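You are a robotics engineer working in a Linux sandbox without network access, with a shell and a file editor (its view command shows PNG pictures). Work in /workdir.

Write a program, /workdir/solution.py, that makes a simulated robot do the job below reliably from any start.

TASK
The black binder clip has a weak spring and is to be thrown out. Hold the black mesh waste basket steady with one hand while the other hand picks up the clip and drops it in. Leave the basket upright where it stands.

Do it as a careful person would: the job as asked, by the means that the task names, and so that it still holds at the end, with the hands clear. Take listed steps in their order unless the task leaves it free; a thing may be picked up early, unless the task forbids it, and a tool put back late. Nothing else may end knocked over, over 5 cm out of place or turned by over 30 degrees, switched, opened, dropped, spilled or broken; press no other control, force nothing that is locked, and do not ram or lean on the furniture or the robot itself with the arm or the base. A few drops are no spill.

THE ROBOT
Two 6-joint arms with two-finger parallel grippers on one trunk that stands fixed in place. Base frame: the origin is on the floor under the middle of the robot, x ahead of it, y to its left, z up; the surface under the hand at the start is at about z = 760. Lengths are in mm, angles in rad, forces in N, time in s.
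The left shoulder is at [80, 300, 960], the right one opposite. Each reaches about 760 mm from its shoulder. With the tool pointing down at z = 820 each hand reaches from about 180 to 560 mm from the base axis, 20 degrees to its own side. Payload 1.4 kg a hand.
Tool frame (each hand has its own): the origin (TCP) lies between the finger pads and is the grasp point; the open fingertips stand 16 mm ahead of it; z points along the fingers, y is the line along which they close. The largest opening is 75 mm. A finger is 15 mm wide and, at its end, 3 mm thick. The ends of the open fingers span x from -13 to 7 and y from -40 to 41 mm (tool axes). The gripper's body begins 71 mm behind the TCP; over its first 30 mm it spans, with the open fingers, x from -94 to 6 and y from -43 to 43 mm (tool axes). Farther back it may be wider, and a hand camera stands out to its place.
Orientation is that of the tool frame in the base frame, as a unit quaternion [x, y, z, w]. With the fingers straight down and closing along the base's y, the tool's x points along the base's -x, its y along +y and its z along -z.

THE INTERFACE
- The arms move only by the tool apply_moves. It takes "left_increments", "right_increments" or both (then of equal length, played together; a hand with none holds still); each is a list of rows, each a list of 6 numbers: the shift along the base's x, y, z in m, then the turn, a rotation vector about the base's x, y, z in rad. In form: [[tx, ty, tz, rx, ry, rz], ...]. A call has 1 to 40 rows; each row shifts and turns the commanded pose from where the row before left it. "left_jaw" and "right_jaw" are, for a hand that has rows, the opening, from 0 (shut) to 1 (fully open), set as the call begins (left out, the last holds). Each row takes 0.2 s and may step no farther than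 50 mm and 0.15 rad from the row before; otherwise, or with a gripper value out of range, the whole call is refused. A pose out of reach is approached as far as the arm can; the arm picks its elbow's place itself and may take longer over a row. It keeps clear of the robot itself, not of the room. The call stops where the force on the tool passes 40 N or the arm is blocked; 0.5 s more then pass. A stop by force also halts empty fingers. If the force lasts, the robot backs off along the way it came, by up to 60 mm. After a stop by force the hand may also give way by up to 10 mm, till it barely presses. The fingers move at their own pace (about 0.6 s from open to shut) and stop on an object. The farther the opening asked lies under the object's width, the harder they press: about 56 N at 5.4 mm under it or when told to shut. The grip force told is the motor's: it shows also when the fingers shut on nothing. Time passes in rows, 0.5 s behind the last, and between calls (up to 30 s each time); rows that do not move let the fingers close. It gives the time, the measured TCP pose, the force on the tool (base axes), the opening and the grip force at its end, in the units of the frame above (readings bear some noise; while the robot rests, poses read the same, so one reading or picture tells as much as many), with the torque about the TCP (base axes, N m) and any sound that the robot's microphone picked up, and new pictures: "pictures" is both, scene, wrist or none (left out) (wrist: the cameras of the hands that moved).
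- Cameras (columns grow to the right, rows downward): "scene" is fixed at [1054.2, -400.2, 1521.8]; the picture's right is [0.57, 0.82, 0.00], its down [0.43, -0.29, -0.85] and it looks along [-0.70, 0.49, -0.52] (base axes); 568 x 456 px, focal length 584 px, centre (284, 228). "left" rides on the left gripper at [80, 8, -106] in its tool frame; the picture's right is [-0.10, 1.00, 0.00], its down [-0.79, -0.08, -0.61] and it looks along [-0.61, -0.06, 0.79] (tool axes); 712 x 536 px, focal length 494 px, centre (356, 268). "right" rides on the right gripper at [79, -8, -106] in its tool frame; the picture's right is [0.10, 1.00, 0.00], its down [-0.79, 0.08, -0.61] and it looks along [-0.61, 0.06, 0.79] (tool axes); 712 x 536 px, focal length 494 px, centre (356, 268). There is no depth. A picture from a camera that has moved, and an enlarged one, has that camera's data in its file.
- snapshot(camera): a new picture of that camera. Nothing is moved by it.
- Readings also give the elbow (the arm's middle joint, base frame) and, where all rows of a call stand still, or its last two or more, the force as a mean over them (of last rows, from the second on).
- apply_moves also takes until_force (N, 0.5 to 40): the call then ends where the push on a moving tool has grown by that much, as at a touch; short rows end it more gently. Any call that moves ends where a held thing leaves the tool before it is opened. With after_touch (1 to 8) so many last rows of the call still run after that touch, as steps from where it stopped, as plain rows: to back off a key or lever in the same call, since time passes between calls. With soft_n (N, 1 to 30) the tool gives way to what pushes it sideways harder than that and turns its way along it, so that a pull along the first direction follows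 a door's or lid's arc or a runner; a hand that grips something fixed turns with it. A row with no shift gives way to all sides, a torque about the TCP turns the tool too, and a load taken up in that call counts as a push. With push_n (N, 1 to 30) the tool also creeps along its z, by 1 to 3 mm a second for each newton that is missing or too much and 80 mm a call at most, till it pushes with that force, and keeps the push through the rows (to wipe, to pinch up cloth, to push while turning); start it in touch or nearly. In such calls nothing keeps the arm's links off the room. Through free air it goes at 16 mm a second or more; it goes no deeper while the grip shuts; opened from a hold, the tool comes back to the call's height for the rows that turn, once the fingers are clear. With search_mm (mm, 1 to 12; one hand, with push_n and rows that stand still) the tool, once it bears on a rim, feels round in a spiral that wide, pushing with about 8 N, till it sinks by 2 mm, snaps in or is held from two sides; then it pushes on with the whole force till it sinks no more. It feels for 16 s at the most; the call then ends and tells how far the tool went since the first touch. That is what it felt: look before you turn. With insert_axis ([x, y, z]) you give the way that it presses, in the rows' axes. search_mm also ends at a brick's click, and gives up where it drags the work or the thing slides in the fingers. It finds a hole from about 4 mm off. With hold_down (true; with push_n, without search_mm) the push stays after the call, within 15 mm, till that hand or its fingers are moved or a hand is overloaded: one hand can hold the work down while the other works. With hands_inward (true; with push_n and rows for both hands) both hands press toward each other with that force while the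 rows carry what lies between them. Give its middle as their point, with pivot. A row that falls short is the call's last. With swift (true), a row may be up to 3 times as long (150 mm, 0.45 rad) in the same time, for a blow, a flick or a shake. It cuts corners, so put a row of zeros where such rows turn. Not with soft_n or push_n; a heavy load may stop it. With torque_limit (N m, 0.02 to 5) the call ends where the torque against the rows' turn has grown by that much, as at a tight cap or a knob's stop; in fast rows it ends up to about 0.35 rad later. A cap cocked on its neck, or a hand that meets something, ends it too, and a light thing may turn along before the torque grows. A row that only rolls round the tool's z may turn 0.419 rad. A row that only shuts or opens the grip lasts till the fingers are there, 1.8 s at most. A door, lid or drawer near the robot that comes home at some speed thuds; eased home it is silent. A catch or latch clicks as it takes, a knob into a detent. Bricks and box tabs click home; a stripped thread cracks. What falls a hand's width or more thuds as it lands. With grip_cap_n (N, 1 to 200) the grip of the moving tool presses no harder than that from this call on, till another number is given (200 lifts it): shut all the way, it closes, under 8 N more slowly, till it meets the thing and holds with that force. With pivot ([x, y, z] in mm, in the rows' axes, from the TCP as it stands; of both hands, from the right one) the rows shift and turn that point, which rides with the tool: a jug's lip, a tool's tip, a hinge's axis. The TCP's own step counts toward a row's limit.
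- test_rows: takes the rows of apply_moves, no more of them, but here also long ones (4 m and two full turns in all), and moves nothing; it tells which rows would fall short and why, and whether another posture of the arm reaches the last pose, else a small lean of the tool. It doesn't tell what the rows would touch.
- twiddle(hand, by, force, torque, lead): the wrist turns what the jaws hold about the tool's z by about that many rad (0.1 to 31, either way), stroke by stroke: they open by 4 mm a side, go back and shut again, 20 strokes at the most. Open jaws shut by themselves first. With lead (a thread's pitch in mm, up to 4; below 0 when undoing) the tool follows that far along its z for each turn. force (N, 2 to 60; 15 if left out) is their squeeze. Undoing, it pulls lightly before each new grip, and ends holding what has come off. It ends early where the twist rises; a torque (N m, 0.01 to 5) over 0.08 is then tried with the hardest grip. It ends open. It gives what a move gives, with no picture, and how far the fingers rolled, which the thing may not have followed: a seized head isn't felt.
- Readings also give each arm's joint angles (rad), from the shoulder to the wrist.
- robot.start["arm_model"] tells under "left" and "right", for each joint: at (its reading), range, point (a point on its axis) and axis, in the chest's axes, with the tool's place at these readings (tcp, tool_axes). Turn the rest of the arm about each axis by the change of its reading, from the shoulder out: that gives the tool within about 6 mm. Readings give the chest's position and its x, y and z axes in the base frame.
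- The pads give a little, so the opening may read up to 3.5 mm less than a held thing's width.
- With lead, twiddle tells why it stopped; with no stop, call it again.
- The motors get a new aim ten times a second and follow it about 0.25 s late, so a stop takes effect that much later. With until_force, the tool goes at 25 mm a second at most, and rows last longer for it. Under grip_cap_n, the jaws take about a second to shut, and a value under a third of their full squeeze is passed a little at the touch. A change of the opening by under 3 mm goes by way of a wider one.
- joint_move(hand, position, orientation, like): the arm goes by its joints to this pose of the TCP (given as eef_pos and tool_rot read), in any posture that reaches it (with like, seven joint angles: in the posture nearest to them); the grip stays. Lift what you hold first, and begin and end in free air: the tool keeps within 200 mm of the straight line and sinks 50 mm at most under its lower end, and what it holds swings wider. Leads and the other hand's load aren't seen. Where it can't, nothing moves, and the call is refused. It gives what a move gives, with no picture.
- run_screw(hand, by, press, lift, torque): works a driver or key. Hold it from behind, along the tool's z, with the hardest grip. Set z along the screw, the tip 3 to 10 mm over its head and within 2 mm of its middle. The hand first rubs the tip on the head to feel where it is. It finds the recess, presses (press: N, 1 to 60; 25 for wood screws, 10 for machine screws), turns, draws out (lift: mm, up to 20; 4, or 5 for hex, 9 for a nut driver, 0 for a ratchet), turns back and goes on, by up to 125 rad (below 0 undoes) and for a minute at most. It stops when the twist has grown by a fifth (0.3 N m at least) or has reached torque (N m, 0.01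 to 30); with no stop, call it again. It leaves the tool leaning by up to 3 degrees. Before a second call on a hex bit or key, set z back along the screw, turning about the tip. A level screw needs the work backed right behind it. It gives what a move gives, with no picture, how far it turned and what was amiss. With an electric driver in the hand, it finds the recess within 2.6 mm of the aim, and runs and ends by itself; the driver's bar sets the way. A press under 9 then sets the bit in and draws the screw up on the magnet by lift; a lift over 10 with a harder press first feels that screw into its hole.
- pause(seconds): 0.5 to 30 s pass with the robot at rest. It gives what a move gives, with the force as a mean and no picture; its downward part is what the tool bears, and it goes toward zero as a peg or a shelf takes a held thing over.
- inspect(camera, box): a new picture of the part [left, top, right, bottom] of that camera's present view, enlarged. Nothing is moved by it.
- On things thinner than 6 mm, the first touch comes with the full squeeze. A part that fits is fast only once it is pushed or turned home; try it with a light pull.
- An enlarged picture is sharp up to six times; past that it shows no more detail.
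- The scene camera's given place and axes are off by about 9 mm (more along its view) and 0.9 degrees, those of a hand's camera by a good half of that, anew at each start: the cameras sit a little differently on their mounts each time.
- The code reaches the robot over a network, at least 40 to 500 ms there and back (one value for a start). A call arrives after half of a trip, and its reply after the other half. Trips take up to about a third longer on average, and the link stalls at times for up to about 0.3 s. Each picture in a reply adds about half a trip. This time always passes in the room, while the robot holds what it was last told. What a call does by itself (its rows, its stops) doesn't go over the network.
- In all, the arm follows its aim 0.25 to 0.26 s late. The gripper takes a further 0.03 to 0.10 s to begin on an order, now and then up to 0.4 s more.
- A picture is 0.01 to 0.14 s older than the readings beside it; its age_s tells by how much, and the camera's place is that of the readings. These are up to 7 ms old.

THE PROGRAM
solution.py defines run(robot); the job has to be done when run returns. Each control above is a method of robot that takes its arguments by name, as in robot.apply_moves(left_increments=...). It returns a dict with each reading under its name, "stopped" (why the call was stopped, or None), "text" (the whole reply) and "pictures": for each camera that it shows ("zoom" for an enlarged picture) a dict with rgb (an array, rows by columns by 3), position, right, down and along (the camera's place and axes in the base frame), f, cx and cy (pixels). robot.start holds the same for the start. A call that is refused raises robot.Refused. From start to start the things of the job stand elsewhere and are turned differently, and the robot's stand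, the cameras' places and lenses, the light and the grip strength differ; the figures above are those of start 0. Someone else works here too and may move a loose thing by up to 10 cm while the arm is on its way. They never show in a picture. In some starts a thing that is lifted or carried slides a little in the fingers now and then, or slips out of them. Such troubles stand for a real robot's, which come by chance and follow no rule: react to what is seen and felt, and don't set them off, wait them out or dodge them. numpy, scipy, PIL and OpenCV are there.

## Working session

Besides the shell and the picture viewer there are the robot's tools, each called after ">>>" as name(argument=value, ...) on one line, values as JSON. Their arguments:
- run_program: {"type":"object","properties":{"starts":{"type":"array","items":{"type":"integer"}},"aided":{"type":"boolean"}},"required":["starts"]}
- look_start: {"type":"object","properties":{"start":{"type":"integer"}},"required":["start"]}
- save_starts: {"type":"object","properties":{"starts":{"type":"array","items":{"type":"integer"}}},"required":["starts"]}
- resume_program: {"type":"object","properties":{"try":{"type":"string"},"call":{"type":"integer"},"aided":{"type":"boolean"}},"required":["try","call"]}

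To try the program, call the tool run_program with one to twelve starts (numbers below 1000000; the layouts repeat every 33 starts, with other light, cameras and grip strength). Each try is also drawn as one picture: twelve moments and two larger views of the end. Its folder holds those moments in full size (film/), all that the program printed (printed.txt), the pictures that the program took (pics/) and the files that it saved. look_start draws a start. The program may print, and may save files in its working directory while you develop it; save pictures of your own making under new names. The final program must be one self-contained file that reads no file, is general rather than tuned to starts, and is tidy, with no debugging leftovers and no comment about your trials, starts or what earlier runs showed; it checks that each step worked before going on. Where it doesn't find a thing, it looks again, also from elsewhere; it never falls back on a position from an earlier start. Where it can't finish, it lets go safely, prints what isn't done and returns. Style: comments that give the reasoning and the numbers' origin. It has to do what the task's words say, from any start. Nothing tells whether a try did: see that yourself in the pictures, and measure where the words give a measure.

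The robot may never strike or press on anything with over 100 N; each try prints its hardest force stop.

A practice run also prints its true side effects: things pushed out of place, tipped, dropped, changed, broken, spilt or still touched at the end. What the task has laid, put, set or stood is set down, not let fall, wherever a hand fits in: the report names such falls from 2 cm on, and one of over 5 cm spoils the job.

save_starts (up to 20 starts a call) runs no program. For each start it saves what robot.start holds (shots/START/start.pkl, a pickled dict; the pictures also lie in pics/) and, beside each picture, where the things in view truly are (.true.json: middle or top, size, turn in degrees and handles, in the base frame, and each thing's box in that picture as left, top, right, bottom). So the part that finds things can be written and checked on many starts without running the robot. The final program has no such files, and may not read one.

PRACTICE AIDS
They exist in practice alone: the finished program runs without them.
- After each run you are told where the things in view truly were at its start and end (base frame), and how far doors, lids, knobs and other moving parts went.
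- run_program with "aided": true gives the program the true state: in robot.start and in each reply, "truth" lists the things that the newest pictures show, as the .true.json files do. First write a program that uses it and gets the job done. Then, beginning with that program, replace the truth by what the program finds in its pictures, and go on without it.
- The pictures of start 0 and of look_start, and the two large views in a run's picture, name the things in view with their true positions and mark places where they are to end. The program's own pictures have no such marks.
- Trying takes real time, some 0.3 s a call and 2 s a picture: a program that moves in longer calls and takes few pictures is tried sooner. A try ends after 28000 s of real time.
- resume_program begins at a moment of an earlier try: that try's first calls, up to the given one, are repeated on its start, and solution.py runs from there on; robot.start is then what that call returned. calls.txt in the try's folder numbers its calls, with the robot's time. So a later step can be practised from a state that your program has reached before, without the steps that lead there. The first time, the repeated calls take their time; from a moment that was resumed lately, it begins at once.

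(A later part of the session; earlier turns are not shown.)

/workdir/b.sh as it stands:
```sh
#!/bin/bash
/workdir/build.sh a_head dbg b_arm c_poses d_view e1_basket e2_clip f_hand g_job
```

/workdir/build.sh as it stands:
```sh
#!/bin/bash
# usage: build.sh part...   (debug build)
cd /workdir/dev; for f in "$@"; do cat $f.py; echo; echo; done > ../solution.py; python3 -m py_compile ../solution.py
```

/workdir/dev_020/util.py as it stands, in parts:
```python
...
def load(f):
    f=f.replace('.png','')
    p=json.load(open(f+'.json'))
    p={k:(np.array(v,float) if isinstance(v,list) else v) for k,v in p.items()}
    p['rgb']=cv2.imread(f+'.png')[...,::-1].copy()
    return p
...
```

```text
truly, at the start (base frame, mm): waste paper basket middle [485.0, -146.0, 908.0], turned -135.0 degrees; binder clip middle [563.0, 130.0, 771.0], turned -135.0 degrees; console power button middle [658.0, -371.0, 790.0], slid to -0.0 (shut 0.0, open 1.0); track nine pan knob middle [598.0, 382.0, 678.0], turned to 135.0 degrees (shut 0.0, open 270.0); track six pan knob middle [621.0, 358.0, 678.0], turned to 135.0 degrees (shut 0.0, open 270.0); top c piano key middle [533.0, 459.0, 645.0], turned to -0.0 degrees (shut 0.0, open 3.0); track eight pan knob middle [620.0, 403.0, 678.0], turned to 135.0 degrees (shut 0.0, open 270.0); track three pan knob middle [644.0, 334.0, 678.0], turned to 135.0 degrees (shut 0.0, open 270.0); track five pan knob middle [643.0, 379.0, 678.0], turned to 135.0 degrees (shut 0.0, open 270.0); high b piano key middle [542.0, 480.0, 645.0], turned to -0.0 degrees (shut 0.0, open 3.0); high a sharp piano key middle [575.0, 460.0, 652.0], turned to -0.0 degrees (shut 0.0, open 3.0); track two pan knob middle [666.0, 355.0, 678.0], turned to 135.0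 degrees (shut 0.0, open 270.0); track seven pan knob middle [643.0, 424.0, 678.0], turned to 135.0 degrees (shut 0.0, open 270.0); high a piano key middle [560.0, 497.0, 645.0], turned to -0.0 degrees (shut 0.0, open 3.0); track four pan knob middle [666.0, 401.0, 678.0], turned to 135.0 degrees (shut 0.0, open 270.0); high g sharp piano key middle [594.0, 478.0, 652.0], turned to -0.0 degrees (shut 0.0, open 3.0)
truly, at the end (base frame, mm): waste paper basket middle [482.0, -144.0, 908.0], turned -131.0 degrees; binder clip middle [479.0, -160.0, 775.0], turned -159.0 degrees; tempo dial middle [702.0, -474.0, 991.0], turned to 135.0 degrees (shut 0.0, open 270.0); drum pad eight middle [745.0, -507.0, 1013.0], slid to -0.0 (shut 0.0, open 1.0); drum pad seven middle [772.0, -478.0, 1013.0], slid to -0.0 (shut 0.0, open 1.0); mouse mat middle [531.0, -77.0, 761.0], turned -136.0 degrees; drum click button middle [777.0, -357.0, 967.0], slid to -0.0 (shut 0.0, open 1.0); drum pad sixteen middle [768.0, -529.0, 1032.0], slid to -0.0 (shut 0.0, open 1.0); right mouse button middle [615.0, -40.0, 788.0], slid to -0.0 (shut 0.0, open 1.0); drum solo button middle [791.0, -370.0, 979.0], slid to -0.0 (shut 0.0, open 1.0); computer mouse middle [592.0, -6.0, 784.0], turned -122.0 degrees; mouse wheel middle [623.0, -28.0, 789.0], turned to 0.0 degrees (shut 0.0, open 360.0); drum pad six middle [799.0, -449.0, 1013.0], slid to -0.0 (shut 0.0, open 1.0); left mouse button middle [630.0, -17.0, 788.0], slid to -0.0 (shut 0.0, open 1.0); drum pad fifteen middle [796.0, -500.0, 1032.0], slid to -0.0 (shut 0.0, open 1.0); drum bass button middle [806.0, -383.0, 990.0], slid to -0.0 (shut 0.0, open 1.0)
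truly, parts that move: console power button slides from 0 (shut) to 1 (open) mm: -0 at the start, -0 to -0 on the way, -0 at the end; track nine pan knob turns from 0 (shut) to 270 (open) degrees: 135 at the start, 135 to 135 on the way, 135 at the end; track six pan knob turns from 0 (shut) to 270 (open) degrees: 135 at the start, 135 to 135 on the way, 135 at the end; top c piano key turns from 0 (shut) to 3 (open) degrees: -0 at the start, -0 to -0 on the way, -0 at the end; track eight pan knob turns from 0 (shut) to 270 (open) degrees: 135 at the start, 135 to 135 on the way, 135 at the end; track three pan knob turns from 0 (shut) to 270 (open) degrees: 135 at the start, 135 to 135 on the way, 135 at the end; track five pan knob turns from 0 (shut) to 270 (open) degrees: 135 at the start, 135 to 135 on the way, 135 at the end; high b piano key turns from 0 (shut) to 3 (open) degrees: -0 at the start, -0 to -0 on the way, -0 at the end
The clip is in the basket.

start 2045: the program ran to its end; ended at 85 s after 32 calls; force stops 0; side effects: none; picture: runs/024_start2045/film.png
truly, at the start (base frame, mm): waste paper basket middle [477.0, -138.0, 908.0], turned -135.0 degrees; binder clip middle [555.0, 138.0, 771.0], turned -135.0 degrees; track nine pan knob middle [598.0, 382.0, 678.0], turned to 135.0 degrees (shut 0.0, open 270.0); track six pan knob middle [621.0, 358.0, 678.0], turned to 135.0 degrees (shut 0.0, open 270.0); top c piano key middle [533.0, 459.0, 645.0], turned to -0.0 degrees (shut 0.0, open 3.0); track three pan knob middle [644.0, 334.0, 678.0], turned to 135.0 degrees (shut 0.0, open 270.0); track five pan knob middle [643.0, 379.0, 678.0], turned to 135.0 degrees (shut 0.0, open 270.0); high b piano key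 middle [542.0, 480.0, 645.0], turned to -0.0 degrees (shut 0.0, open 3.0); high a sharp piano key middle [575.0, 460.0, 652.0], turned to -0.0 degrees (shut 0.0, open 3.0); mouse mat middle [523.0, -69.0, 761.0], turned -137.0 degrees; track two pan knob middle [666.0, 355.0, 678.0], turned to 135.0 degrees (shut 0.0, open 270.0); high a piano key middle [560.0, 497.0, 645.0], turned to -0.0 degrees (shut 0.0, open 3.0); track four pan knob middle [666.0, 401.0, 678.0], turned to 135.0 degrees (shut 0.0, open 270.0); high g sharp piano key middle [594.0, 478.0, 652.0], turned to -0.0 degrees (shut 0.0, open 3.0); track one pan knob middle [688.0, 377.0, 678.0], turned to 135.0 degrees (shut 0.0, open 270.0); computer mouse middle [585.0, 1.0, 784.0], turned -122.0 degrees
truly, at the end (base frame, mm): waste paper basket middle [488.0, -133.0, 908.0], turned -141.0 degrees; binder clip middle [476.0, -131.0, 775.0], turned -133.0 degrees; tempo dial middle [702.0, -474.0, 991.0], turned to 135.0 degrees (shut 0.0, open 270.0); drum click button middle [777.0, -357.0, 967.0], slid to -0.0 (shut 0.0, open 1.0); drum solo button middle [791.0, -370.0, 979.0], slid to -0.0 (shut 0.0, open 1.0); drum undo button middle [798.0, -334.0, 967.0], slid to -0.0 (shut 0.0, open 1.0); drum pad eight middle [745.0, -507.0, 1013.0], slid to -0.0 (shut 0.0, open 1.0); drum bass button middle [806.0, -383.0, 990.0], slid to -0.0 (shut 0.0, open 1.0); drum pad seven middle [772.0, -478.0, 1013.0], slid to -0.0 (shut 0.0, open 1.0); drum kit button middle [812.0, -347.0, 979.0], slid to -0.0 (shut 0.0, open 1.0); drum erase button middle [819.0, -311.0, 967.0], slid to -0.0 (shut 0.0, open 1.0); mouse mat middle [523.0, -69.0, 761.0], turned -137.0 degrees; drum pad six middle [799.0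, -449.0, 1013.0], slid to -0.0 (shut 0.0, open 1.0); drum drums button middle [827.0, -361.0, 990.0], slid to -0.0 (shut 0.0, open 1.0); drum hold button middle [833.0, -325.0, 979.0], slid to -0.0 (shut 0.0, open 1.0); drum pad sixteen middle [768.0, -529.0, 1032.0], slid to -0.0 (shut 0.0, open 1.0)
truly, parts that move: track nine pan knob turns from 0 (shut) to 270 (open) degrees: 135 at the start, 135 to 135 on the way, 135 at the end; track six pan knob turns from 0 (shut) to 270 (open) degrees: 135 at the start, 135 to 135 on the way, 135 at the end; top c piano key turns from 0 (shut) to 3 (open) degrees: -0 at the start, -0 to -0 on the way, -0 at the end; track three pan knob turns from 0 (shut) to 270 (open) degrees: 135 at the start, 135 to 135 on the way, 135 at the end; track five pan knob turns from 0 (shut) to 270 (open) degrees: 135 at the start, 135 to 135 on the way, 135 at the end; high b piano key turns from 0 (shut) to 3 (open) degrees: -0 at the start, -0 to -0 on the way, -0 at the end; high a sharp piano key turns from 0 (shut) to 3 (open) degrees: -0 at the start, -0 to -0 on the way, -0 at the end; track two pan knob turns from 0 (shut) to 270 (open) degrees: 135 at the start, 135 to 135 on the way, 135 at the end
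The clip is in the basket.
```

```bash
cd /workdir && grep -n -i -E "trial|earlier|layout|\brun\b|\btry\b|\bstarts?\b" solution.py | grep -E "#|\"\"\"" ; grep -n "open(\|pickle\|truth\|import " solution.py; md5sum solution.py; for d in runs/024*; do echo $d $(tail -1 $d/calls.txt) $(cat $d/printed.txt); done
```

```text
193:    """Narrow a measure of room to a lane along the line from start to goal, seen from above.
476:    """Maximise score(candidates, reach) from each start; returns the best candidate and its score.
818:        """Run rows (mm and rad); returns why they were stopped, or None."""
864:        # The command starts where the last one ended, not where the tool came to rest.
8:from collections import namedtuple
9:from functools import partial
10:from itertools import product
12:import cv2
13:import numpy as np
14:from scipy import ndimage
15:from scipy.spatial.transform import Rotation, Slerp
4124da52c67934cf181a021f1bac292e  solution.py
runs/024_start2035 45 110.5 s snapshot The clip is in the basket.
runs/024_start2036 32 82.3 s snapshot The clip is in the basket.
runs/024_start2037 46 101.7 s snapshot The clip is in the basket.
runs/024_start2038 73 151.2 s apply_moves The clip is in the basket.
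runs/024_start2039 62 132.5 s snapshot The clip is in the basket.
runs/024_start2040 31 73.2 s snapshot The clip is in the basket.
runs/024_start2041 48 101.2 s snapshot The clip is in the basket.
runs/024_start2042 34 74.8 s snapshot The clip is in the basket.
runs/024_start2043 32 76.2 s snapshot The clip is in the basket.
runs/024_start2044 32 71.1 s snapshot The clip is in the basket.
runs/024_start2045 32 85.1 s snapshot The clip is in the basket.
```

```bash
cd /workdir && cat > dev/pm2.py <<'E'
import sys,glob,cv2,numpy as np
R=[]
n=8
for r in sys.argv[1:]:
    fs=sorted(f for f in glob.glob(f'runs/{r}/pics/*.png') if 'left' in f and not f.split('/')[-1].startswith('000'))
    C=[]
    for f in fs:
        im=cv2.imread(f); im=np.clip((im/255.)**0.7*255,0,255).astype(np.uint8); im=cv2.resize(im,(224,168),interpolation=cv2.INTER_AREA); cv2.putText(im,r[-4:]+' '+f.split('/')[-1][:3],(3,16),0,.5,(0,0,255),2); C.append(im)
    C+=[C[0]*0]*(-len(C)%n); R+=[np.hstack(C[i:i+n]) for i in range(0,len(C),n)]
    L=[l.split() for l in open(f'runs/{r}/calls.txt')]
    print(r,' '.join(f"{b[0]}{b[3][0]}+{float(b[1])-float(a[1]):.1f}" for a,b in zip(L,L[1:])))
cv2.imwrite('pm.png',np.vstack(R))
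E
python3 dev/pm2.py 024_start2035 024_start2037 024_start2038 024_start2039 024_start2041
```

```text
024_start2035 2s+3.5 3i+4.2 4a+4.8 5s+0.2 6a+1.8 7a+3.0 8s+0.2 9a+1.9 10a+3.9 11s+0.1 12a+1.8 13a+7.4 14a+1.5 15a+5.8 16a+0.9 17a+3.5 18a+0.9 19a+3.0 20a+0.9 21i+1.3 22s+0.6 23i+3.5 24i+0.6 25i+0.5 26a+8.2 27a+0.9 28i+1.2 29a+8.7 30a+0.9 31a+3.6 32a+0.8 33a+2.5 34a+0.9 35a+2.0 36a+3.1 37a+1.2 38a+8.3 39a+1.2 40a+2.3 41a+2.3 42a+1.7 43a+2.6 44a+1.9 45s+0.2
024_start2037 2s+3.7 3i+3.9 4a+6.9 5s+0.2 6a+1.8 7a+2.8 8s+0.1 9a+1.8 10a+3.5 11s+0.1 12a+1.7 13a+7.3 14a+1.4 15a+4.4 16a+0.8 17a+4.0 18a+0.8 19a+2.6 20a+1.0 21a+1.0 22a+1.7 23a+2.9 24a+1.2 25a+2.4 26a+2.4 27a+0.9 28i+2.5 29a+4.0 30a+0.8 31a+4.6 32a+0.8 33a+2.3 34a+1.0 35a+1.0 36a+1.8 37a+3.0 38a+1.2 39a+5.6 40a+1.3 41a+1.8 42a+2.6 43a+1.6 44a+2.4 45a+1.9 46s+0.1
024_start2038 2s+3.0 3i+3.8 4a+5.4 5s+0.1 6a+1.7 7a+2.6 8s+0.1 9a+1.5 10a+3.8 11a+0.9 12a+1.0 13s+0.0 14a+1.8 15a+7.3 16a+1.4 17a+4.6 18a+0.8 19a+3.6 20a+0.8 21a+2.9 22a+0.8 23i+1.5 24a+3.1 25a+0.8 26a+3.5 27a+0.7 28a+2.7 29a+0.7 30a+2.0 31a+1.6 32a+1.4 33a+0.7 34a+2.6 35a+1.0 36a+0.9 37a+1.0 38a+0.8 39a+0.7 40a+1.9 41a+2.9 42a+1.2 43a+3.6 44a+1.1 45a+1.4 46a+0.8 47s+0.1 48i+11.2 49i+1.1 50i+1.1 51a+6.6 52a+0.8 53i+1.9 54a+5.7 55a+0.8 56a+4.2 57a+0.8 58a+2.4 59a+1.0 60a+0.8 61a+0.7 62a+1.7 63a+3.0 64a+1.1 65a+6.5 66a+1.1 67a+1.6 68a+2.4 69a+1.7 70a+2.6 71a+1.8 72s+0.0 73a+1.9
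024_start2039 2s+3.0 3i+3.3 4a+6.5 5s+0.1 6a+1.9 7a+2.8 8s+0.1 9a+2.0 10a+4.3 11s+0.1 12a+2.0 13a+3.2 14a+4.1 15a+1.5 16a+2.6 17a+2.3 18s+0.2 19a+2.1 20a+2.9 21s+0.2 22a+2.1 23a+3.8 24s+0.2 25a+1.9 26a+3.4 27a+1.1 28a+0.8 29a+3.9 30a+1.5 31a+2.7 32a+2.2 33s+0.2 34a+2.0 35a+2.9 36s+0.1 37a+2.0 38a+3.5 39s+0.2 40a+1.9 41a+7.6 42a+1.4 43a+5.3 44a+0.8 45a+4.0 46a+0.9 47a+2.7 48a+1.1 49a+1.0 50a+0.9 51a+0.8 52a+1.8 53a+3.1 54a+1.2 55a+5.3 56a+1.3 57a+2.7 58a+2.7 59a+1.7 60a+2.4 61a+1.9 62s+0.2
024_start2041 2s+3.7 3i+4.0 4i+0.5 5i+0.5 6a+5.0 7a+0.8 8i+1.0 9a+5.9 10s+0.2 11a+2.0 12a+3.1 13s+0.1 14a+1.9 15a+4.3 16s+0.1 17a+2.0 18a+7.0 19a+1.5 20a+5.6 21a+0.9 22a+3.5 23a+0.8 24a+2.9 25a+0.8 26i+0.8 27a+5.0 28a+0.8 29a+3.4 30a+0.9 31a+2.4 32a+1.1 33a+1.0 34a+1.1 35a+1.0 36a+0.9 37a+0.8 38a+1.8 39a+2.8 40a+1.2 41a+6.6 42a+1.3 43a+1.6 44a+2.0 45a+1.6 46a+2.7 47a+2.0 48s+0.2
```

View /workdir/pm.png

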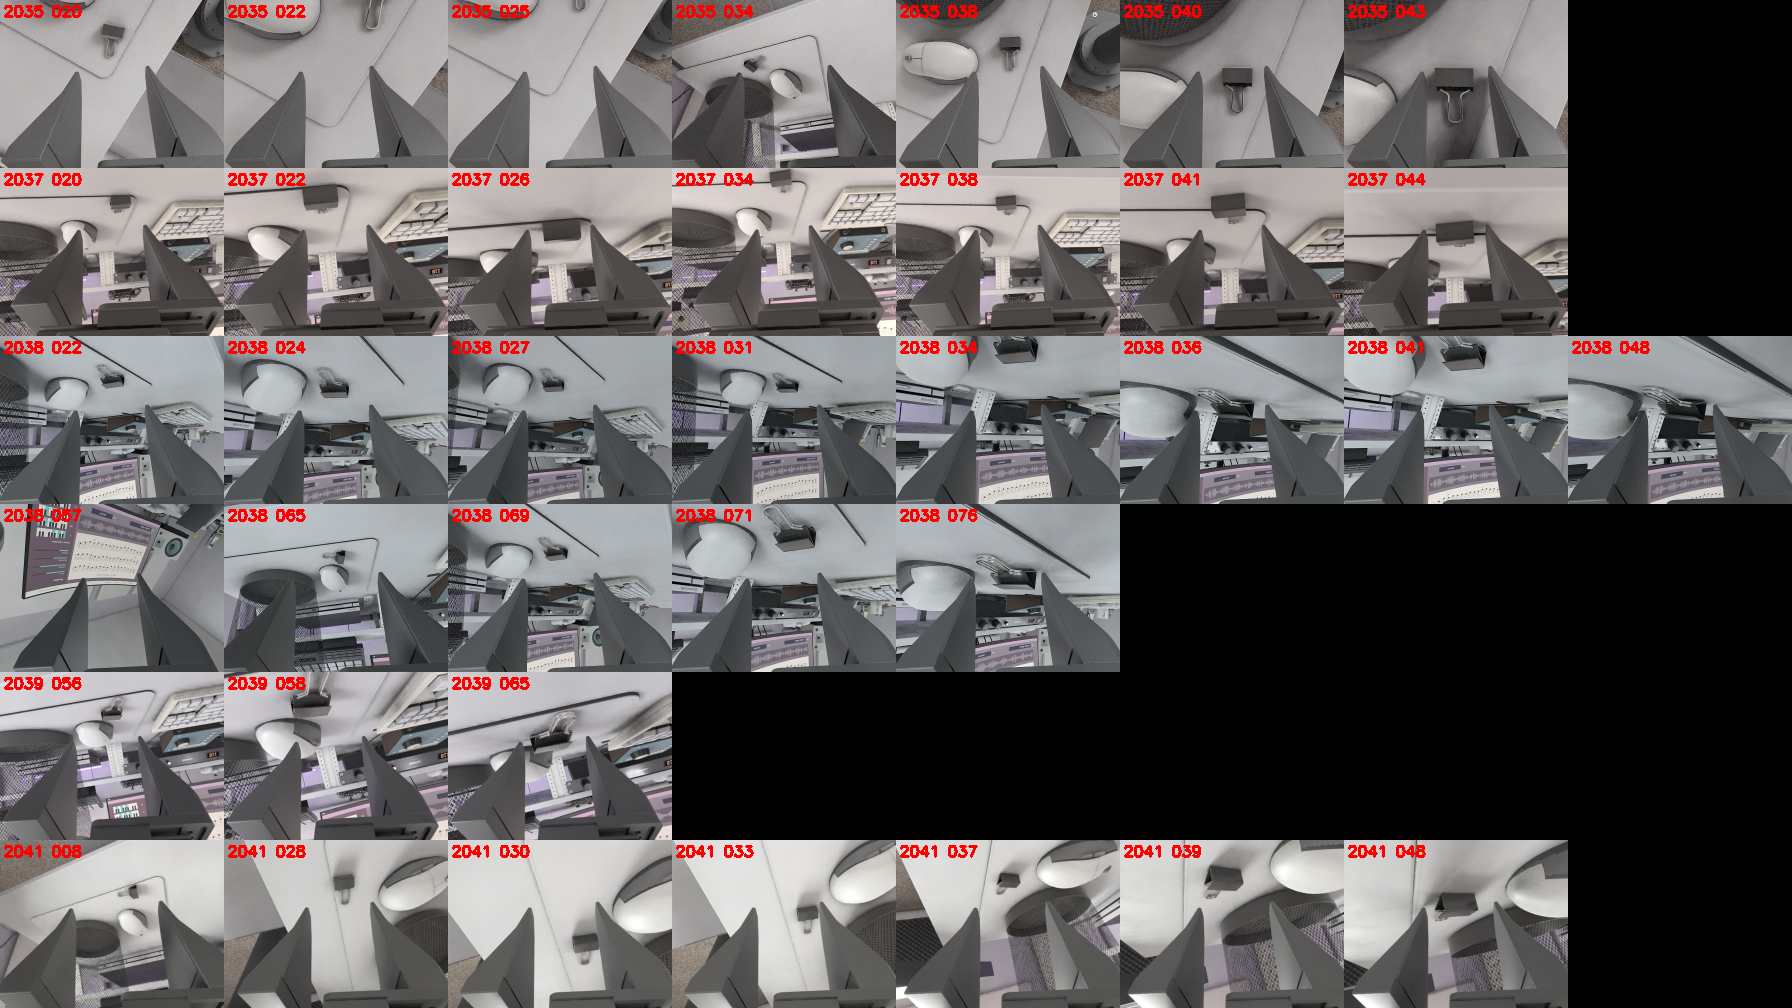

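```bash
cd /workdir && python3 - <<'E'
import glob,cv2,numpy as np,json
r='024_start2039'
fs=sorted(f for f in glob.glob(f'runs/{r}/pics/*right.png'))[1:]
C=[]
for f in fs:
    im=cv2.imread(f); im=np.clip((im/255.)**0.6*255,0,255).astype(np.uint8); im=cv2.resize(im,(480,360),interpolation=cv2.INTER_AREA); cv2.putText(im,f.split('/')[-1][:3],(3,20),0,.7,(0,0,255),2); C.append(im)
    print(f[-13:],json.load(open(f[:-3]+'json'))['position'])
cv2.imwrite('pm.png',np.vstack([np.hstack(C[i:i+3]) for i in range(0,len(C),3)]))
E
```

```text
007_right.png [509.4, -158.1, 1099.3]
010_right.png [517.4, -134.0, 1065.2]
014_right.png [515.4, -152.5, 1003.0]
023_right.png [513.3, -161.2, 1097.6]
027_right.png [536.3, -152.3, 1049.1]
031_right.png [510.7, -148.2, 1003.3]
043_right.png [507.3, -146.6, 1098.9]
046_right.png [505.5, -141.8, 1036.6]
050_right.png [498.3, -140.4, 1016.9]
```

View /workdir/pm.png

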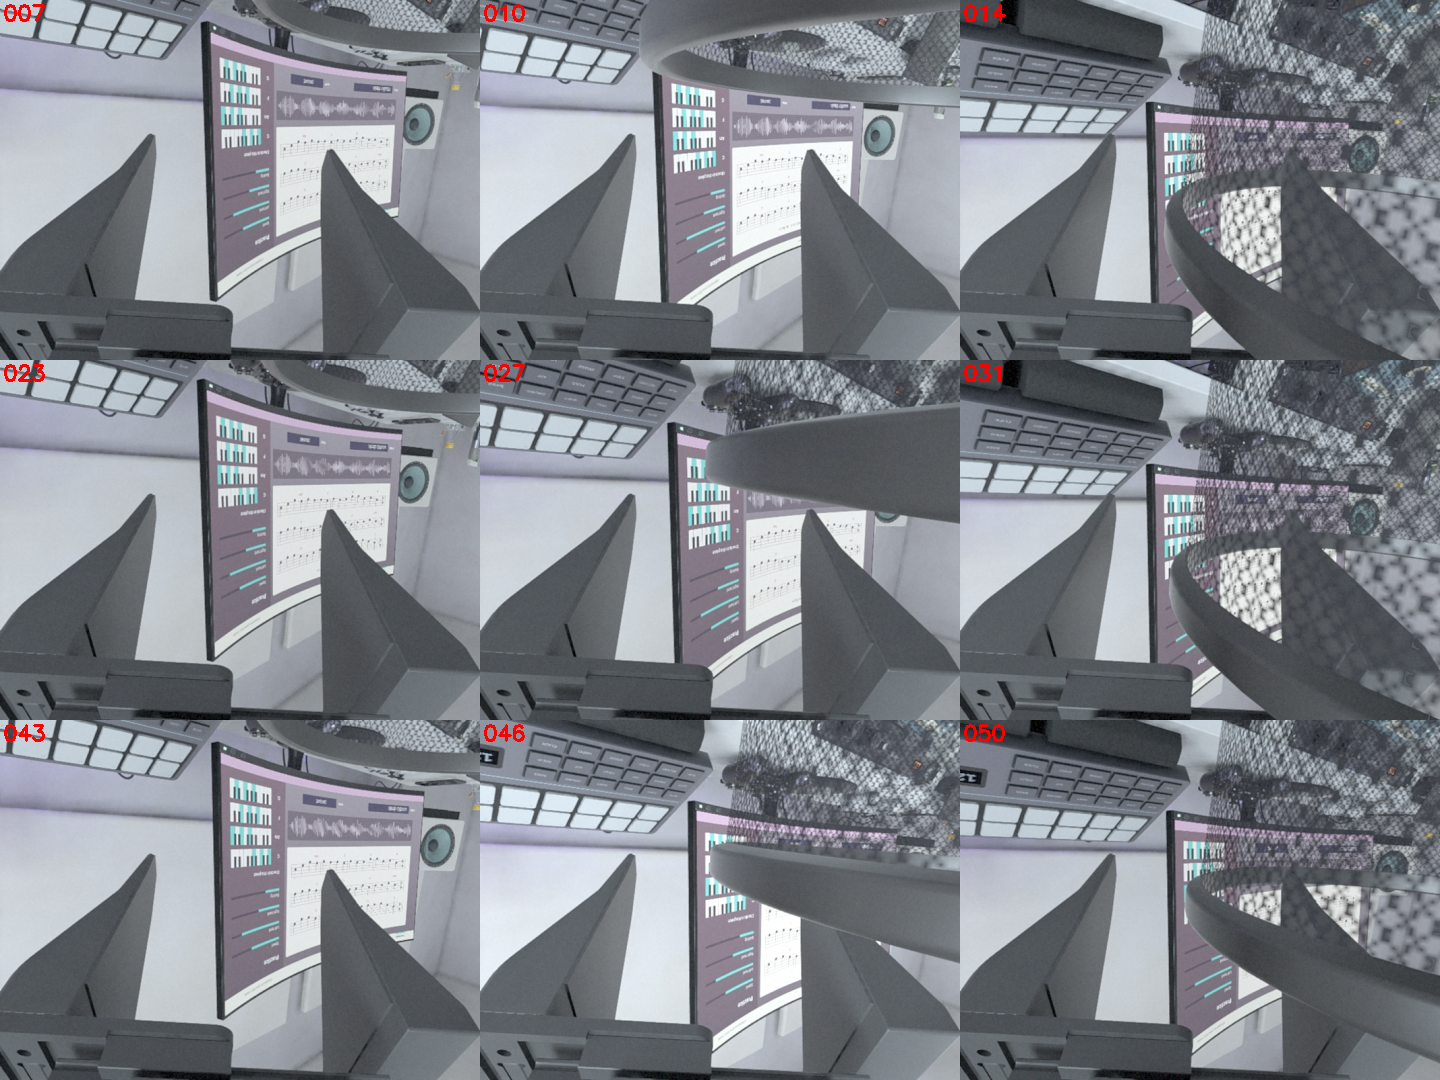

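```bash
cd /workdir && python3 - <<'E'
import glob,re,collections
S=collections.defaultdict(list)
for f in sorted(glob.glob('runs/*/log.txt')):
    s=int(f.split('start')[1].split('/')[0]); g=[re.search(r'gap (\S+)',l)[1] for l in open(f) if 'p_n=15' in l]
    if g: S[s%33].append(f.split('/')[1][:3]+':'+'/'.join(g))
for k in sorted(S): print(k,*S[k])
E
./b.sh
```

```text
0 008:10.9 011:13.3 021:13.6
1 011:9.6
2 011:8.1
3 008:8.0
4 013:8.2
5 011:10.6
6 011:7.6 012:6.7
7 011:6.3
8 013:10.4 021:9.5
9 012:6.4
10 012:6.7
11 013:9.0
12 013:9.6 018:7.5
13 011:7.5
14 013:7.4 018:8.6
15 013:6.4 018:6.5 018:8.8
16 013:7.0
17 013:5.6
18 008:8.4 019:10.3
19 013:7.3 018:6.1 019:8.4
20 012:8.5
21 013:6.8 018:6.8
22 007:8.3 018:10.3 019:10.6
23 013:8.2
24 008:10.3
25 008:6.6
26 008:10.3 011:9.8
27 012:9.3
28 012:13.0
29 013:8.4 018:7.3 019:8.4
30 019:6.1
```

>>> run_program(starts=[2039,1016], aided=true)

```text
start 2039: the program ran to its end; ended at 118 s after 55 calls; force stops 0; side effects: none; picture: runs/025_start2039/film.png
truly, at the start (base frame, mm): waste paper basket middle [648.0, -31.0, 908.0], turned -135.0 degrees; binder clip middle [704.0, 220.0, 771.0], turned 26.0 degrees; track six pan knob middle [656.0, 393.0, 678.0], turned to 135.0 degrees (shut 0.0, open 270.0); top c piano key middle [568.0, 494.0, 645.0], turned to -0.0 degrees (shut 0.0, open 3.0); track three pan knob middle [679.0, 369.0, 678.0], turned to 135.0 degrees (shut 0.0, open 270.0); high b piano key middle [577.0, 515.0, 645.0], turned to -0.0 degrees (shut 0.0, open 3.0); console eject button middle [754.0, -272.0, 790.0], slid to -0.0 (shut 0.0, open 1.0); high a sharp piano key middle [611.0, 496.0, 652.0], turned to -0.0 degrees (shut 0.0, open 3.0); track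 two pan knob middle [701.0, 391.0, 678.0], turned to 135.0 degrees (shut 0.0, open 270.0); tempo dial middle [737.0, -439.0, 991.0], turned to 135.0 degrees (shut 0.0, open 270.0); high a piano key middle [595.0, 532.0, 645.0], turned to -0.0 degrees (shut 0.0, open 3.0); high g sharp piano key middle [629.0, 514.0, 652.0], turned to -0.0 degrees (shut 0.0, open 3.0); track one pan knob middle [724.0, 412.0, 678.0], turned to 135.0 degrees (shut 0.0, open 270.0); high g piano key middle [613.0, 549.0, 645.0], turned to -0.0 degrees (shut 0.0, open 3.0); high f sharp piano key middle [648.0, 532.0, 652.0], turned to -0.0 degrees (shut 0.0, open 3.0); mouse mat middle [694.0, 37.0, 761.0], turned -137.0 degrees
truly, at the end (base frame, mm): waste paper basket middle [637.0, -22.0, 908.0], turned -127.0 degrees; binder clip middle [617.0, 27.0, 775.0], turned 51.0 degrees; drum click button middle [812.0, -322.0, 967.0], slid to -0.0 (shut 0.0, open 1.0); drum undo button middle [833.0, -299.0, 967.0], slid to -0.0 (shut 0.0, open 1.0); drum solo button middle [827.0, -335.0, 979.0], slid to -0.0 (shut 0.0, open 1.0); tempo dial middle [737.0, -439.0, 991.0], turned to 135.0 degrees (shut 0.0, open 270.0); drum erase button middle [854.0, -276.0, 967.0], slid to -0.0 (shut 0.0, open 1.0); drum kit button middle [848.0, -312.0, 979.0], slid to -0.0 (shut 0.0, open 1.0); drum bass button middle [841.0, -348.0, 990.0], slid to -0.0 (shut 0.0, open 1.0); drum hold button middle [869.0, -289.0, 979.0], slid to -0.0 (shut 0.0, open 1.0); drum drums button middle [862.0, -325.0, 990.0], slid to -0.0 (shut 0.0, open 1.0); drum stop button middle [875.0, -253.0, 967.0], slid to -0.0 (shut 0.0, open 1.0); drum shift button middle [883.0, -303.0, 990.0], slid to -0.0 (shut 0.0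, open 1.0); drum tap button middle [890.0, -267.0, 979.0], slid to -0.0 (shut 0.0, open 1.0); drum record button middle [897.0, -231.0, 967.0], slid to -0.0 (shut 0.0, open 1.0); drum pad six middle [835.0, -413.0, 1013.0], slid to -0.0 (shut 0.0, open 1.0)
truly, parts that move: track six pan knob turns from 0 (shut) to 270 (open) degrees: 135 at the start, 135 to 135 on the way, 135 at the end; top c piano key turns from 0 (shut) to 3 (open) degrees: -0 at the start, -0 to -0 on the way, -0 at the end; track three pan knob turns from 0 (shut) to 270 (open) degrees: 135 at the start, 135 to 135 on the way, 135 at the end; high b piano key turns from 0 (shut) to 3 (open) degrees: -0 at the start, -0 to -0 on the way, -0 at the end; console eject button slides from 0 (shut) to 1 (open) mm: -0 at the start, -0 to -0 on the way, -0 at the end; high a sharp piano key turns from 0 (shut) to 3 (open) degrees: -0 at the start, -0 to -0 on the way, -0 at the end; track two pan knob turns from 0 (shut) to 270 (open) degrees: 135 at the start, 135 to 135 on the way, 135 at the end; tempo dial turns from 0 (shut) to 270 (open) degrees: 135 at the start, 135 to 135 on the way, 135 at the end
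The clip is in the basket.

start 1016: the program ran to its end; ended at 81 s after 35 calls; force stops 0; side effects: none; picture: runs/025_start1016/film.png
truly, at the start (base frame, mm): waste paper basket middle [648.0, -31.0, 908.0], turned -135.0 degrees; binder clip middle [704.0, 220.0, 771.0], turned 26.0 degrees; track nine pan knob middle [633.0, 417.0, 678.0], turned to 135.0 degrees (shut 0.0, open 270.0); track six pan knob middle [656.0, 393.0, 678.0], turned to 135.0 degrees (shut 0.0, open 270.0); top c piano key middle [568.0, 494.0, 645.0], turned to -0.0 degrees (shut 0.0, open 3.0); track three pan knob middle [679.0, 369.0, 678.0], turned to 135.0 degrees (shut 0.0, open 270.0); track eight pan knob middle [656.0, 438.0, 678.0], turned to 135.0 degrees (shut 0.0, open 270.0); track five pan knob middle [679.0, 415.0, 678.0], turned to 135.0 degrees (shut 0.0, open 270.0); high b piano key middle [577.0, 515.0, 645.0], turned to -0.0 degrees (shut 0.0, open 3.0); console eject button middle [754.0, -272.0, 790.0], slid to -0.0 (shut 0.0, open 1.0); high a sharp piano key middle [611.0, 496.0, 652.0], turned to -0.0 degrees (shut 0.0, open 3.0); track two pan knob middle [701.0, 391.0, 678.0], turned to 135.0 degrees (shut 0.0, open 270.0); tempo dial middle [737.0, -439.0, 991.0], turned to 135.0 degrees (shut 0.0, open 270.0); track seven pan knob middle [678.0, 460.0, 678.0], turned to 135.0 degrees (shut 0.0, open 270.0); high a piano key middle [595.0, 532.0, 645.0], turned to -0.0 degrees (shut 0.0, open 3.0); track four pan knob middle [701.0, 436.0, 678.0], turned to 135.0 degrees (shut 0.0, open 270.0)
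truly, at the end (base frame, mm): waste paper basket middle [645.0, -32.0, 908.0], turned -133.0 degrees; binder clip middle [608.0, 30.0, 775.0], turned 41.0 degrees; drum click button middle [812.0, -322.0, 967.0], slid to -0.0 (shut 0.0, open 1.0); drum undo button middle [833.0, -299.0, 967.0], slid to -0.0 (shut 0.0, open 1.0); drum erase button middle [854.0, -276.0, 967.0], slid to -0.0 (shut 0.0, open 1.0); drum solo button middle [827.0, -335.0, 979.0], slid to -0.0 (shut 0.0, open 1.0); drum kit button middle [848.0, -312.0, 979.0], slid to -0.0 (shut 0.0, open 1.0); drum stop button middle [875.0, -253.0, 967.0], slid to -0.0 (shut 0.0, open 1.0); drum hold button middle [869.0, -289.0, 979.0], slid to -0.0 (shut 0.0, open 1.0); drum bass button middle [841.0, -348.0, 990.0], slid to -0.0 (shut 0.0, open 1.0); drum drums button middle [862.0, -325.0, 990.0], slid to -0.0 (shut 0.0, open 1.0); drum tap button middle [890.0, -267.0, 979.0], slid to -0.0 (shut 0.0, open 1.0); drum record button middle [897.0, -231.0, 967.0], slid to -0.0 (shut 0.0, open 1.0); drum shift button middle [883.0, -303.0, 990.0], slid to -0.0 (shut 0.0, open 1.0); tempo dial middle [737.0, -439.0, 991.0], turned to 135.0 degrees (shut 0.0, open 270.0); drum swing button middle [911.0, -244.0, 979.0], slid to -0.0 (shut 0.0, open 1.0)
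truly, parts that move: track nine pan knob turns from 0 (shut) to 270 (open) degrees: 135 at the start, 135 to 135 on the way, 135 at the end; track six pan knob turns from 0 (shut) to 270 (open) degrees: 135 at the start, 135 to 135 on the way, 135 at the end; top c piano key turns from 0 (shut) to 3 (open) degrees: -0 at the start, -0 to -0 on the way, -0 at the end; track three pan knob turns from 0 (shut) to 270 (open) degrees: 135 at the start, 135 to 135 on the way, 135 at the end; track eight pan knob turns from 0 (shut) to 270 (open) degrees: 135 at the start, 135 to 135 on the way, 135 at the end; track five pan knob turns from 0 (shut) to 270 (open) degrees: 135 at the start, 135 to 135 on the way, 135 at the end; high b piano key turns from 0 (shut) to 3 (open) degrees: -0 at the start, -0 to -0 on the way, -0 at the end; console eject button slides from 0 (shut) to 1 (open) mm: -0 at the start, -0 to -0 on the way, -0 at the end
The clip is in the basket.
```

```bash
cd /workdir && cp good_023.py solution.py && for r in 025_start2039 025_start1016; do echo == $r; awk '/^grasp/{exit} {print}' runs/$r/log.txt | grep -v "TRUE binder\|TRUE computer\|ures=wrist" | cut -c1-175; done
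```

```text
== 025_start2039
  TRUE waste paper basket [648.0, -31.0, 908.0] -135.0 0
basket [ 646.1  -27.1 1067.6] 0.61
spot None 0.74 #0 [705.  209.  768.7] yaw 25 rest 0 q 0.72
  t=14.4 r n=23 d=[244.1 149.5 238.7] jaw=1.0 -> [ 637.5 -156.4 1124.3] lag [ 4.2  2.8 -1.3] gap 74.9 F [-5.8 -2.5 -2.3]  
basket again [-0.2  0.3  0. ] 0.61
  t=16.5 r n=1 d=[0. 0. 0.] res=wrist -> [ 637.5 -156.2 1124.3] lag [ 4.2  2.6 -1.3] gap 74.9 F [-5.1 -2.4 -2.7]  
right shift [ 2.3 -0.5 -1.5]
rim [ 651.9  -24.5 1047.7] [ 5.8  2.6 -5.3] 0.60 [-1.5 -1.3]
  t=19.6 r n=6 d=[ 10.    5.3 -46.6]  -> [ 649.8 -150.  1087. ] lag [  1.9   1.7 -10.6] gap 74.9 F [ 0.6 -0.5  2.3]  
basket again [-0.1  0.7  0. ] 0.58
  t=22.0 r n=1 d=[0. 0. 0.] res=wrist -> [ 650.2 -150.1 1085.8] lag [ 1.5  1.8 -9.4] gap 74.9 F [-0.6  0.1  1.1]  
right shift [ 2.4 -0.6 -1.4]
rim [ 652.3  -25.6 1050.4] [ 0.4 -1.1  2.8] 0.52 [-1.1  0.1]
  t=26.8 r n=8 d=[ -2.3  -1.9 -45.4]  -> [ 648.9 -150.9 1027.4] lag [0.4 0.7 3.6] gap 74.9 F [5.2 0.9 0.7]  
basket again [0.  1.2 0. ] 0.55
  t=29.1 r n=1 d=[0. 0. 0.] res=wrist -> [ 648.8 -150.9 1027.4] lag [0.5 0.7 3.6] gap 74.9 F [5.1 1.6 0.7]  
rim [ 646.7  -27.9 1051.2] [-5.5 -2.3  0.7] 0.43 [-0.7 -0.1]
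hold miss [-0.1 -3.6  0. ]
  t=34.9 r n=3 d=[0. 0. 0.] p_n=15 jaw=0.0 -> [ 649.8 -155.  1029.4] lag [-0.5  4.8  1.6] gap 32.0 F [ 1.3 -0.2  0.6]  
  t=36.4 r n=3 d=[0. 0. 0.] jaw=1.0 -> [ 649.3 -153.4 1028.6] lag [0.  3.2 2.4] gap 74.9 F [-1.1 -1.1 -2.5]  
  t=39.1 r n=10 d=[ 0.   0.  92.6]  -> [ 647.8 -152.6 1129.6] lag [ 1.5  2.4 -6. ] gap 74.9 F [-5.2 -2.6 -2.5]  
  t=41.1 r n=4 d=[-7.  -4.1 -2.4] jaw=1.0 -> [ 642.3 -154.7 1115.4] lag [0.  0.4 5.8] gap 74.9 F [6.2 2.4 3.3]  
  TRUE waste paper basket [650.0, -24.0, 908.0] -136.0 0
basket again [2.7 7.6 0. ] 0.62
  t=43.1 r n=1 d=[0. 0. 0.] res=wrist -> [ 642.2 -154.7 1115.3] lag [0.1 0.4 5.9] gap 74.9 F [6.5 1.7 2.8]  
rim [ 628.3  -19.6 1054.1] [-18.4   8.3   3. ] 0.50 [-1.4 -1.2]
  t=45.9 r n=5 d=[-18.3   8.7 -31.2]  -> [ 625.  -146.5 1083.7] lag [-1.   0.9  6.3] gap 74.9 F [4.8 1.4 2.3]  
basket again [2.8 7.6 0. ] 0.60
  t=47.8 r n=1 d=[0. 0. 0.] res=wrist -> [ 624.9 -146.4 1083.7] lag [-0.9  0.8  6.3] gap 74.9 F [3.8 1.1 2. ]  
rim [ 643.   -19.2 1052. ] [14.7  0.4 -2.1] 0.48 [-0.6 -0.1]
  t=51.7 r n=8 d=[ 13.7   0.8 -41.7]  -> [ 635.6 -143.9 1055. ] lag [ 2.1 -0.9 -6.7] gap 74.9 F [-0.2 -0.3  1.2]  
  t=52.7 r n=2 d=[ 1.5 -0.9 -8. ]  -> [ 637.1 -145.  1047.1] lag [ 2.  -0.7 -6.8] gap 74.9 F [-1.   0.2  2. ]  
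  t=53.8 r n=2 d=[ 0.7 -0.3 -5.1]  -> [ 638.1 -145.2 1042.8] lag [ 1.8 -0.8 -7.6] gap 74.9 F [-1.7  0.5  2.1]  
basket again [3.1 8.3 0. ] 0.56
  t=55.9 r n=1 d=[0. 0. 0.] res=wrist -> [ 638.  -145.3 1042.7] lag [ 1.9 -0.7 -7.5] gap 74.9 F [-0.1  0.5  2.4]  
rim [ 659.9  -24.3 1052.3] [16.9 -5.1  0.3] 0.47 [-1.2 -0.3]
hold miss [-0.2 -4.8 -0.4]
  t=59.0 r n=4 d=[-0.2 -4.8 -0.4]  -> [ 638.1 -147.9 1038.8] lag [ 1.6 -2.9 -4. ] gap 74.9 F [-5.5 -0.4 -2.2]  
  t=64.8 r n=3 d=[0. 0. 0.] p_n=15 jaw=0.0 -> [ 639.4 -147.5 1040.9] lag [ 0.3 -3.3 -6.1] gap 7.2 F [-2.3 -1.5 -0.2]  
  t=66.3 r n=4 d=[ 0.  0. -9.]  -> [ 641.5 -147.6 1040.2] lag [ -1.8  -3.2 -14.4] gap 7.2 F [2.5 1.2 3.4]  
== 025_start1016
  TRUE waste paper basket [648.0, -31.0, 908.0] -135.0 0
basket [ 627.2  -31.1 1048.9] 0.58
spot None 0.82 #0 [690.2 207.3 762.8] yaw 27 rest 0 q 0.81
  t=14.6 r n=24 d=[251.7 147.2 238.5] jaw=1.0 -> [ 647.5 -158.8 1127.5] lag [ 1.7  3.1 -4.5] gap 74.9 F [-5.2 -1.8 -2.9]  
basket again [-0.1  0.1  0. ] 0.59
  t=16.7 r n=1 d=[0. 0. 0.] res=wrist -> [ 647.5 -158.6 1127.6] lag [ 1.7  2.9 -4.6] gap 74.9 F [-4.8 -2.3 -2.8]  
right shift [-2.6 -2.6  6.4]
rim [ 642.8  -40.4 1045.5] [15.6 -9.4 -7.5] 0.54 [ 0.4 -1.3]
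  t=19.6 r n=6 d=[ 17.2  -6.4 -52.1]  -> [ 662.3 -160.7 1078.6] lag [ 4.1 -1.4 -7.7] gap 74.9 F [-2.3 -0.3  1.6]  
basket again [-0.3  0.3 -0. ] 0.56
  t=21.7 r n=1 d=[0. 0. 0.] res=wrist -> [ 662.3 -160.8 1078.4] lag [ 4.1 -1.3 -7.5] gap 74.9 F [-1.4  0.3  1.2]  
right shift [-2.7 -2.6  6.5]
rim [ 648.2  -27.9 1050.9] [ 5.4 12.6  5.4] 0.60 [-1.1  0.2]
  t=25.8 r n=7 d=[  7.8   8.4 -37.5]  -> [ 673.2 -155.6 1041.7] lag [ 1.1  1.9 -8.3] gap 74.9 F [0.1 0.1 1.2]  
basket again [-0.3  0.   0. ] 0.57
  t=28.0 r n=1 d=[0. 0. 0.] res=wrist -> [ 673.1 -155.5 1041.4] lag [ 1.2  1.8 -8. ] gap 74.9 F [ 1.2 -0.8  2.4]  
rim [ 652.5  -26.8 1049.8] [ 4.3  1.1 -1.1] 0.57 [-0.2  0.5]
hold miss [-0.7  3.8 -1.6]
  t=31.2 r n=4 d=[-0.7  3.8 -1.6]  -> [ 672.8 -152.3 1035.5] lag [ 0.8  2.4 -3.7] gap 74.9 F [-5.5 -2.8 -2.1]  
  t=36.9 r n=3 d=[0. 0. 0.] p_n=15 jaw=0.0 -> [ 672.9 -150.6 1035.8] lag [ 0.7  0.7 -4. ] gap 7.4 F [-4.  -1.8 -0.1]  
  t=38.4 r n=4 d=[ 0.  0. -9.]  -> [ 673.4 -150.2 1035.5] lag [  0.2   0.3 -12.7] gap 7.4 F [5.5 1.3 7.2]  
```

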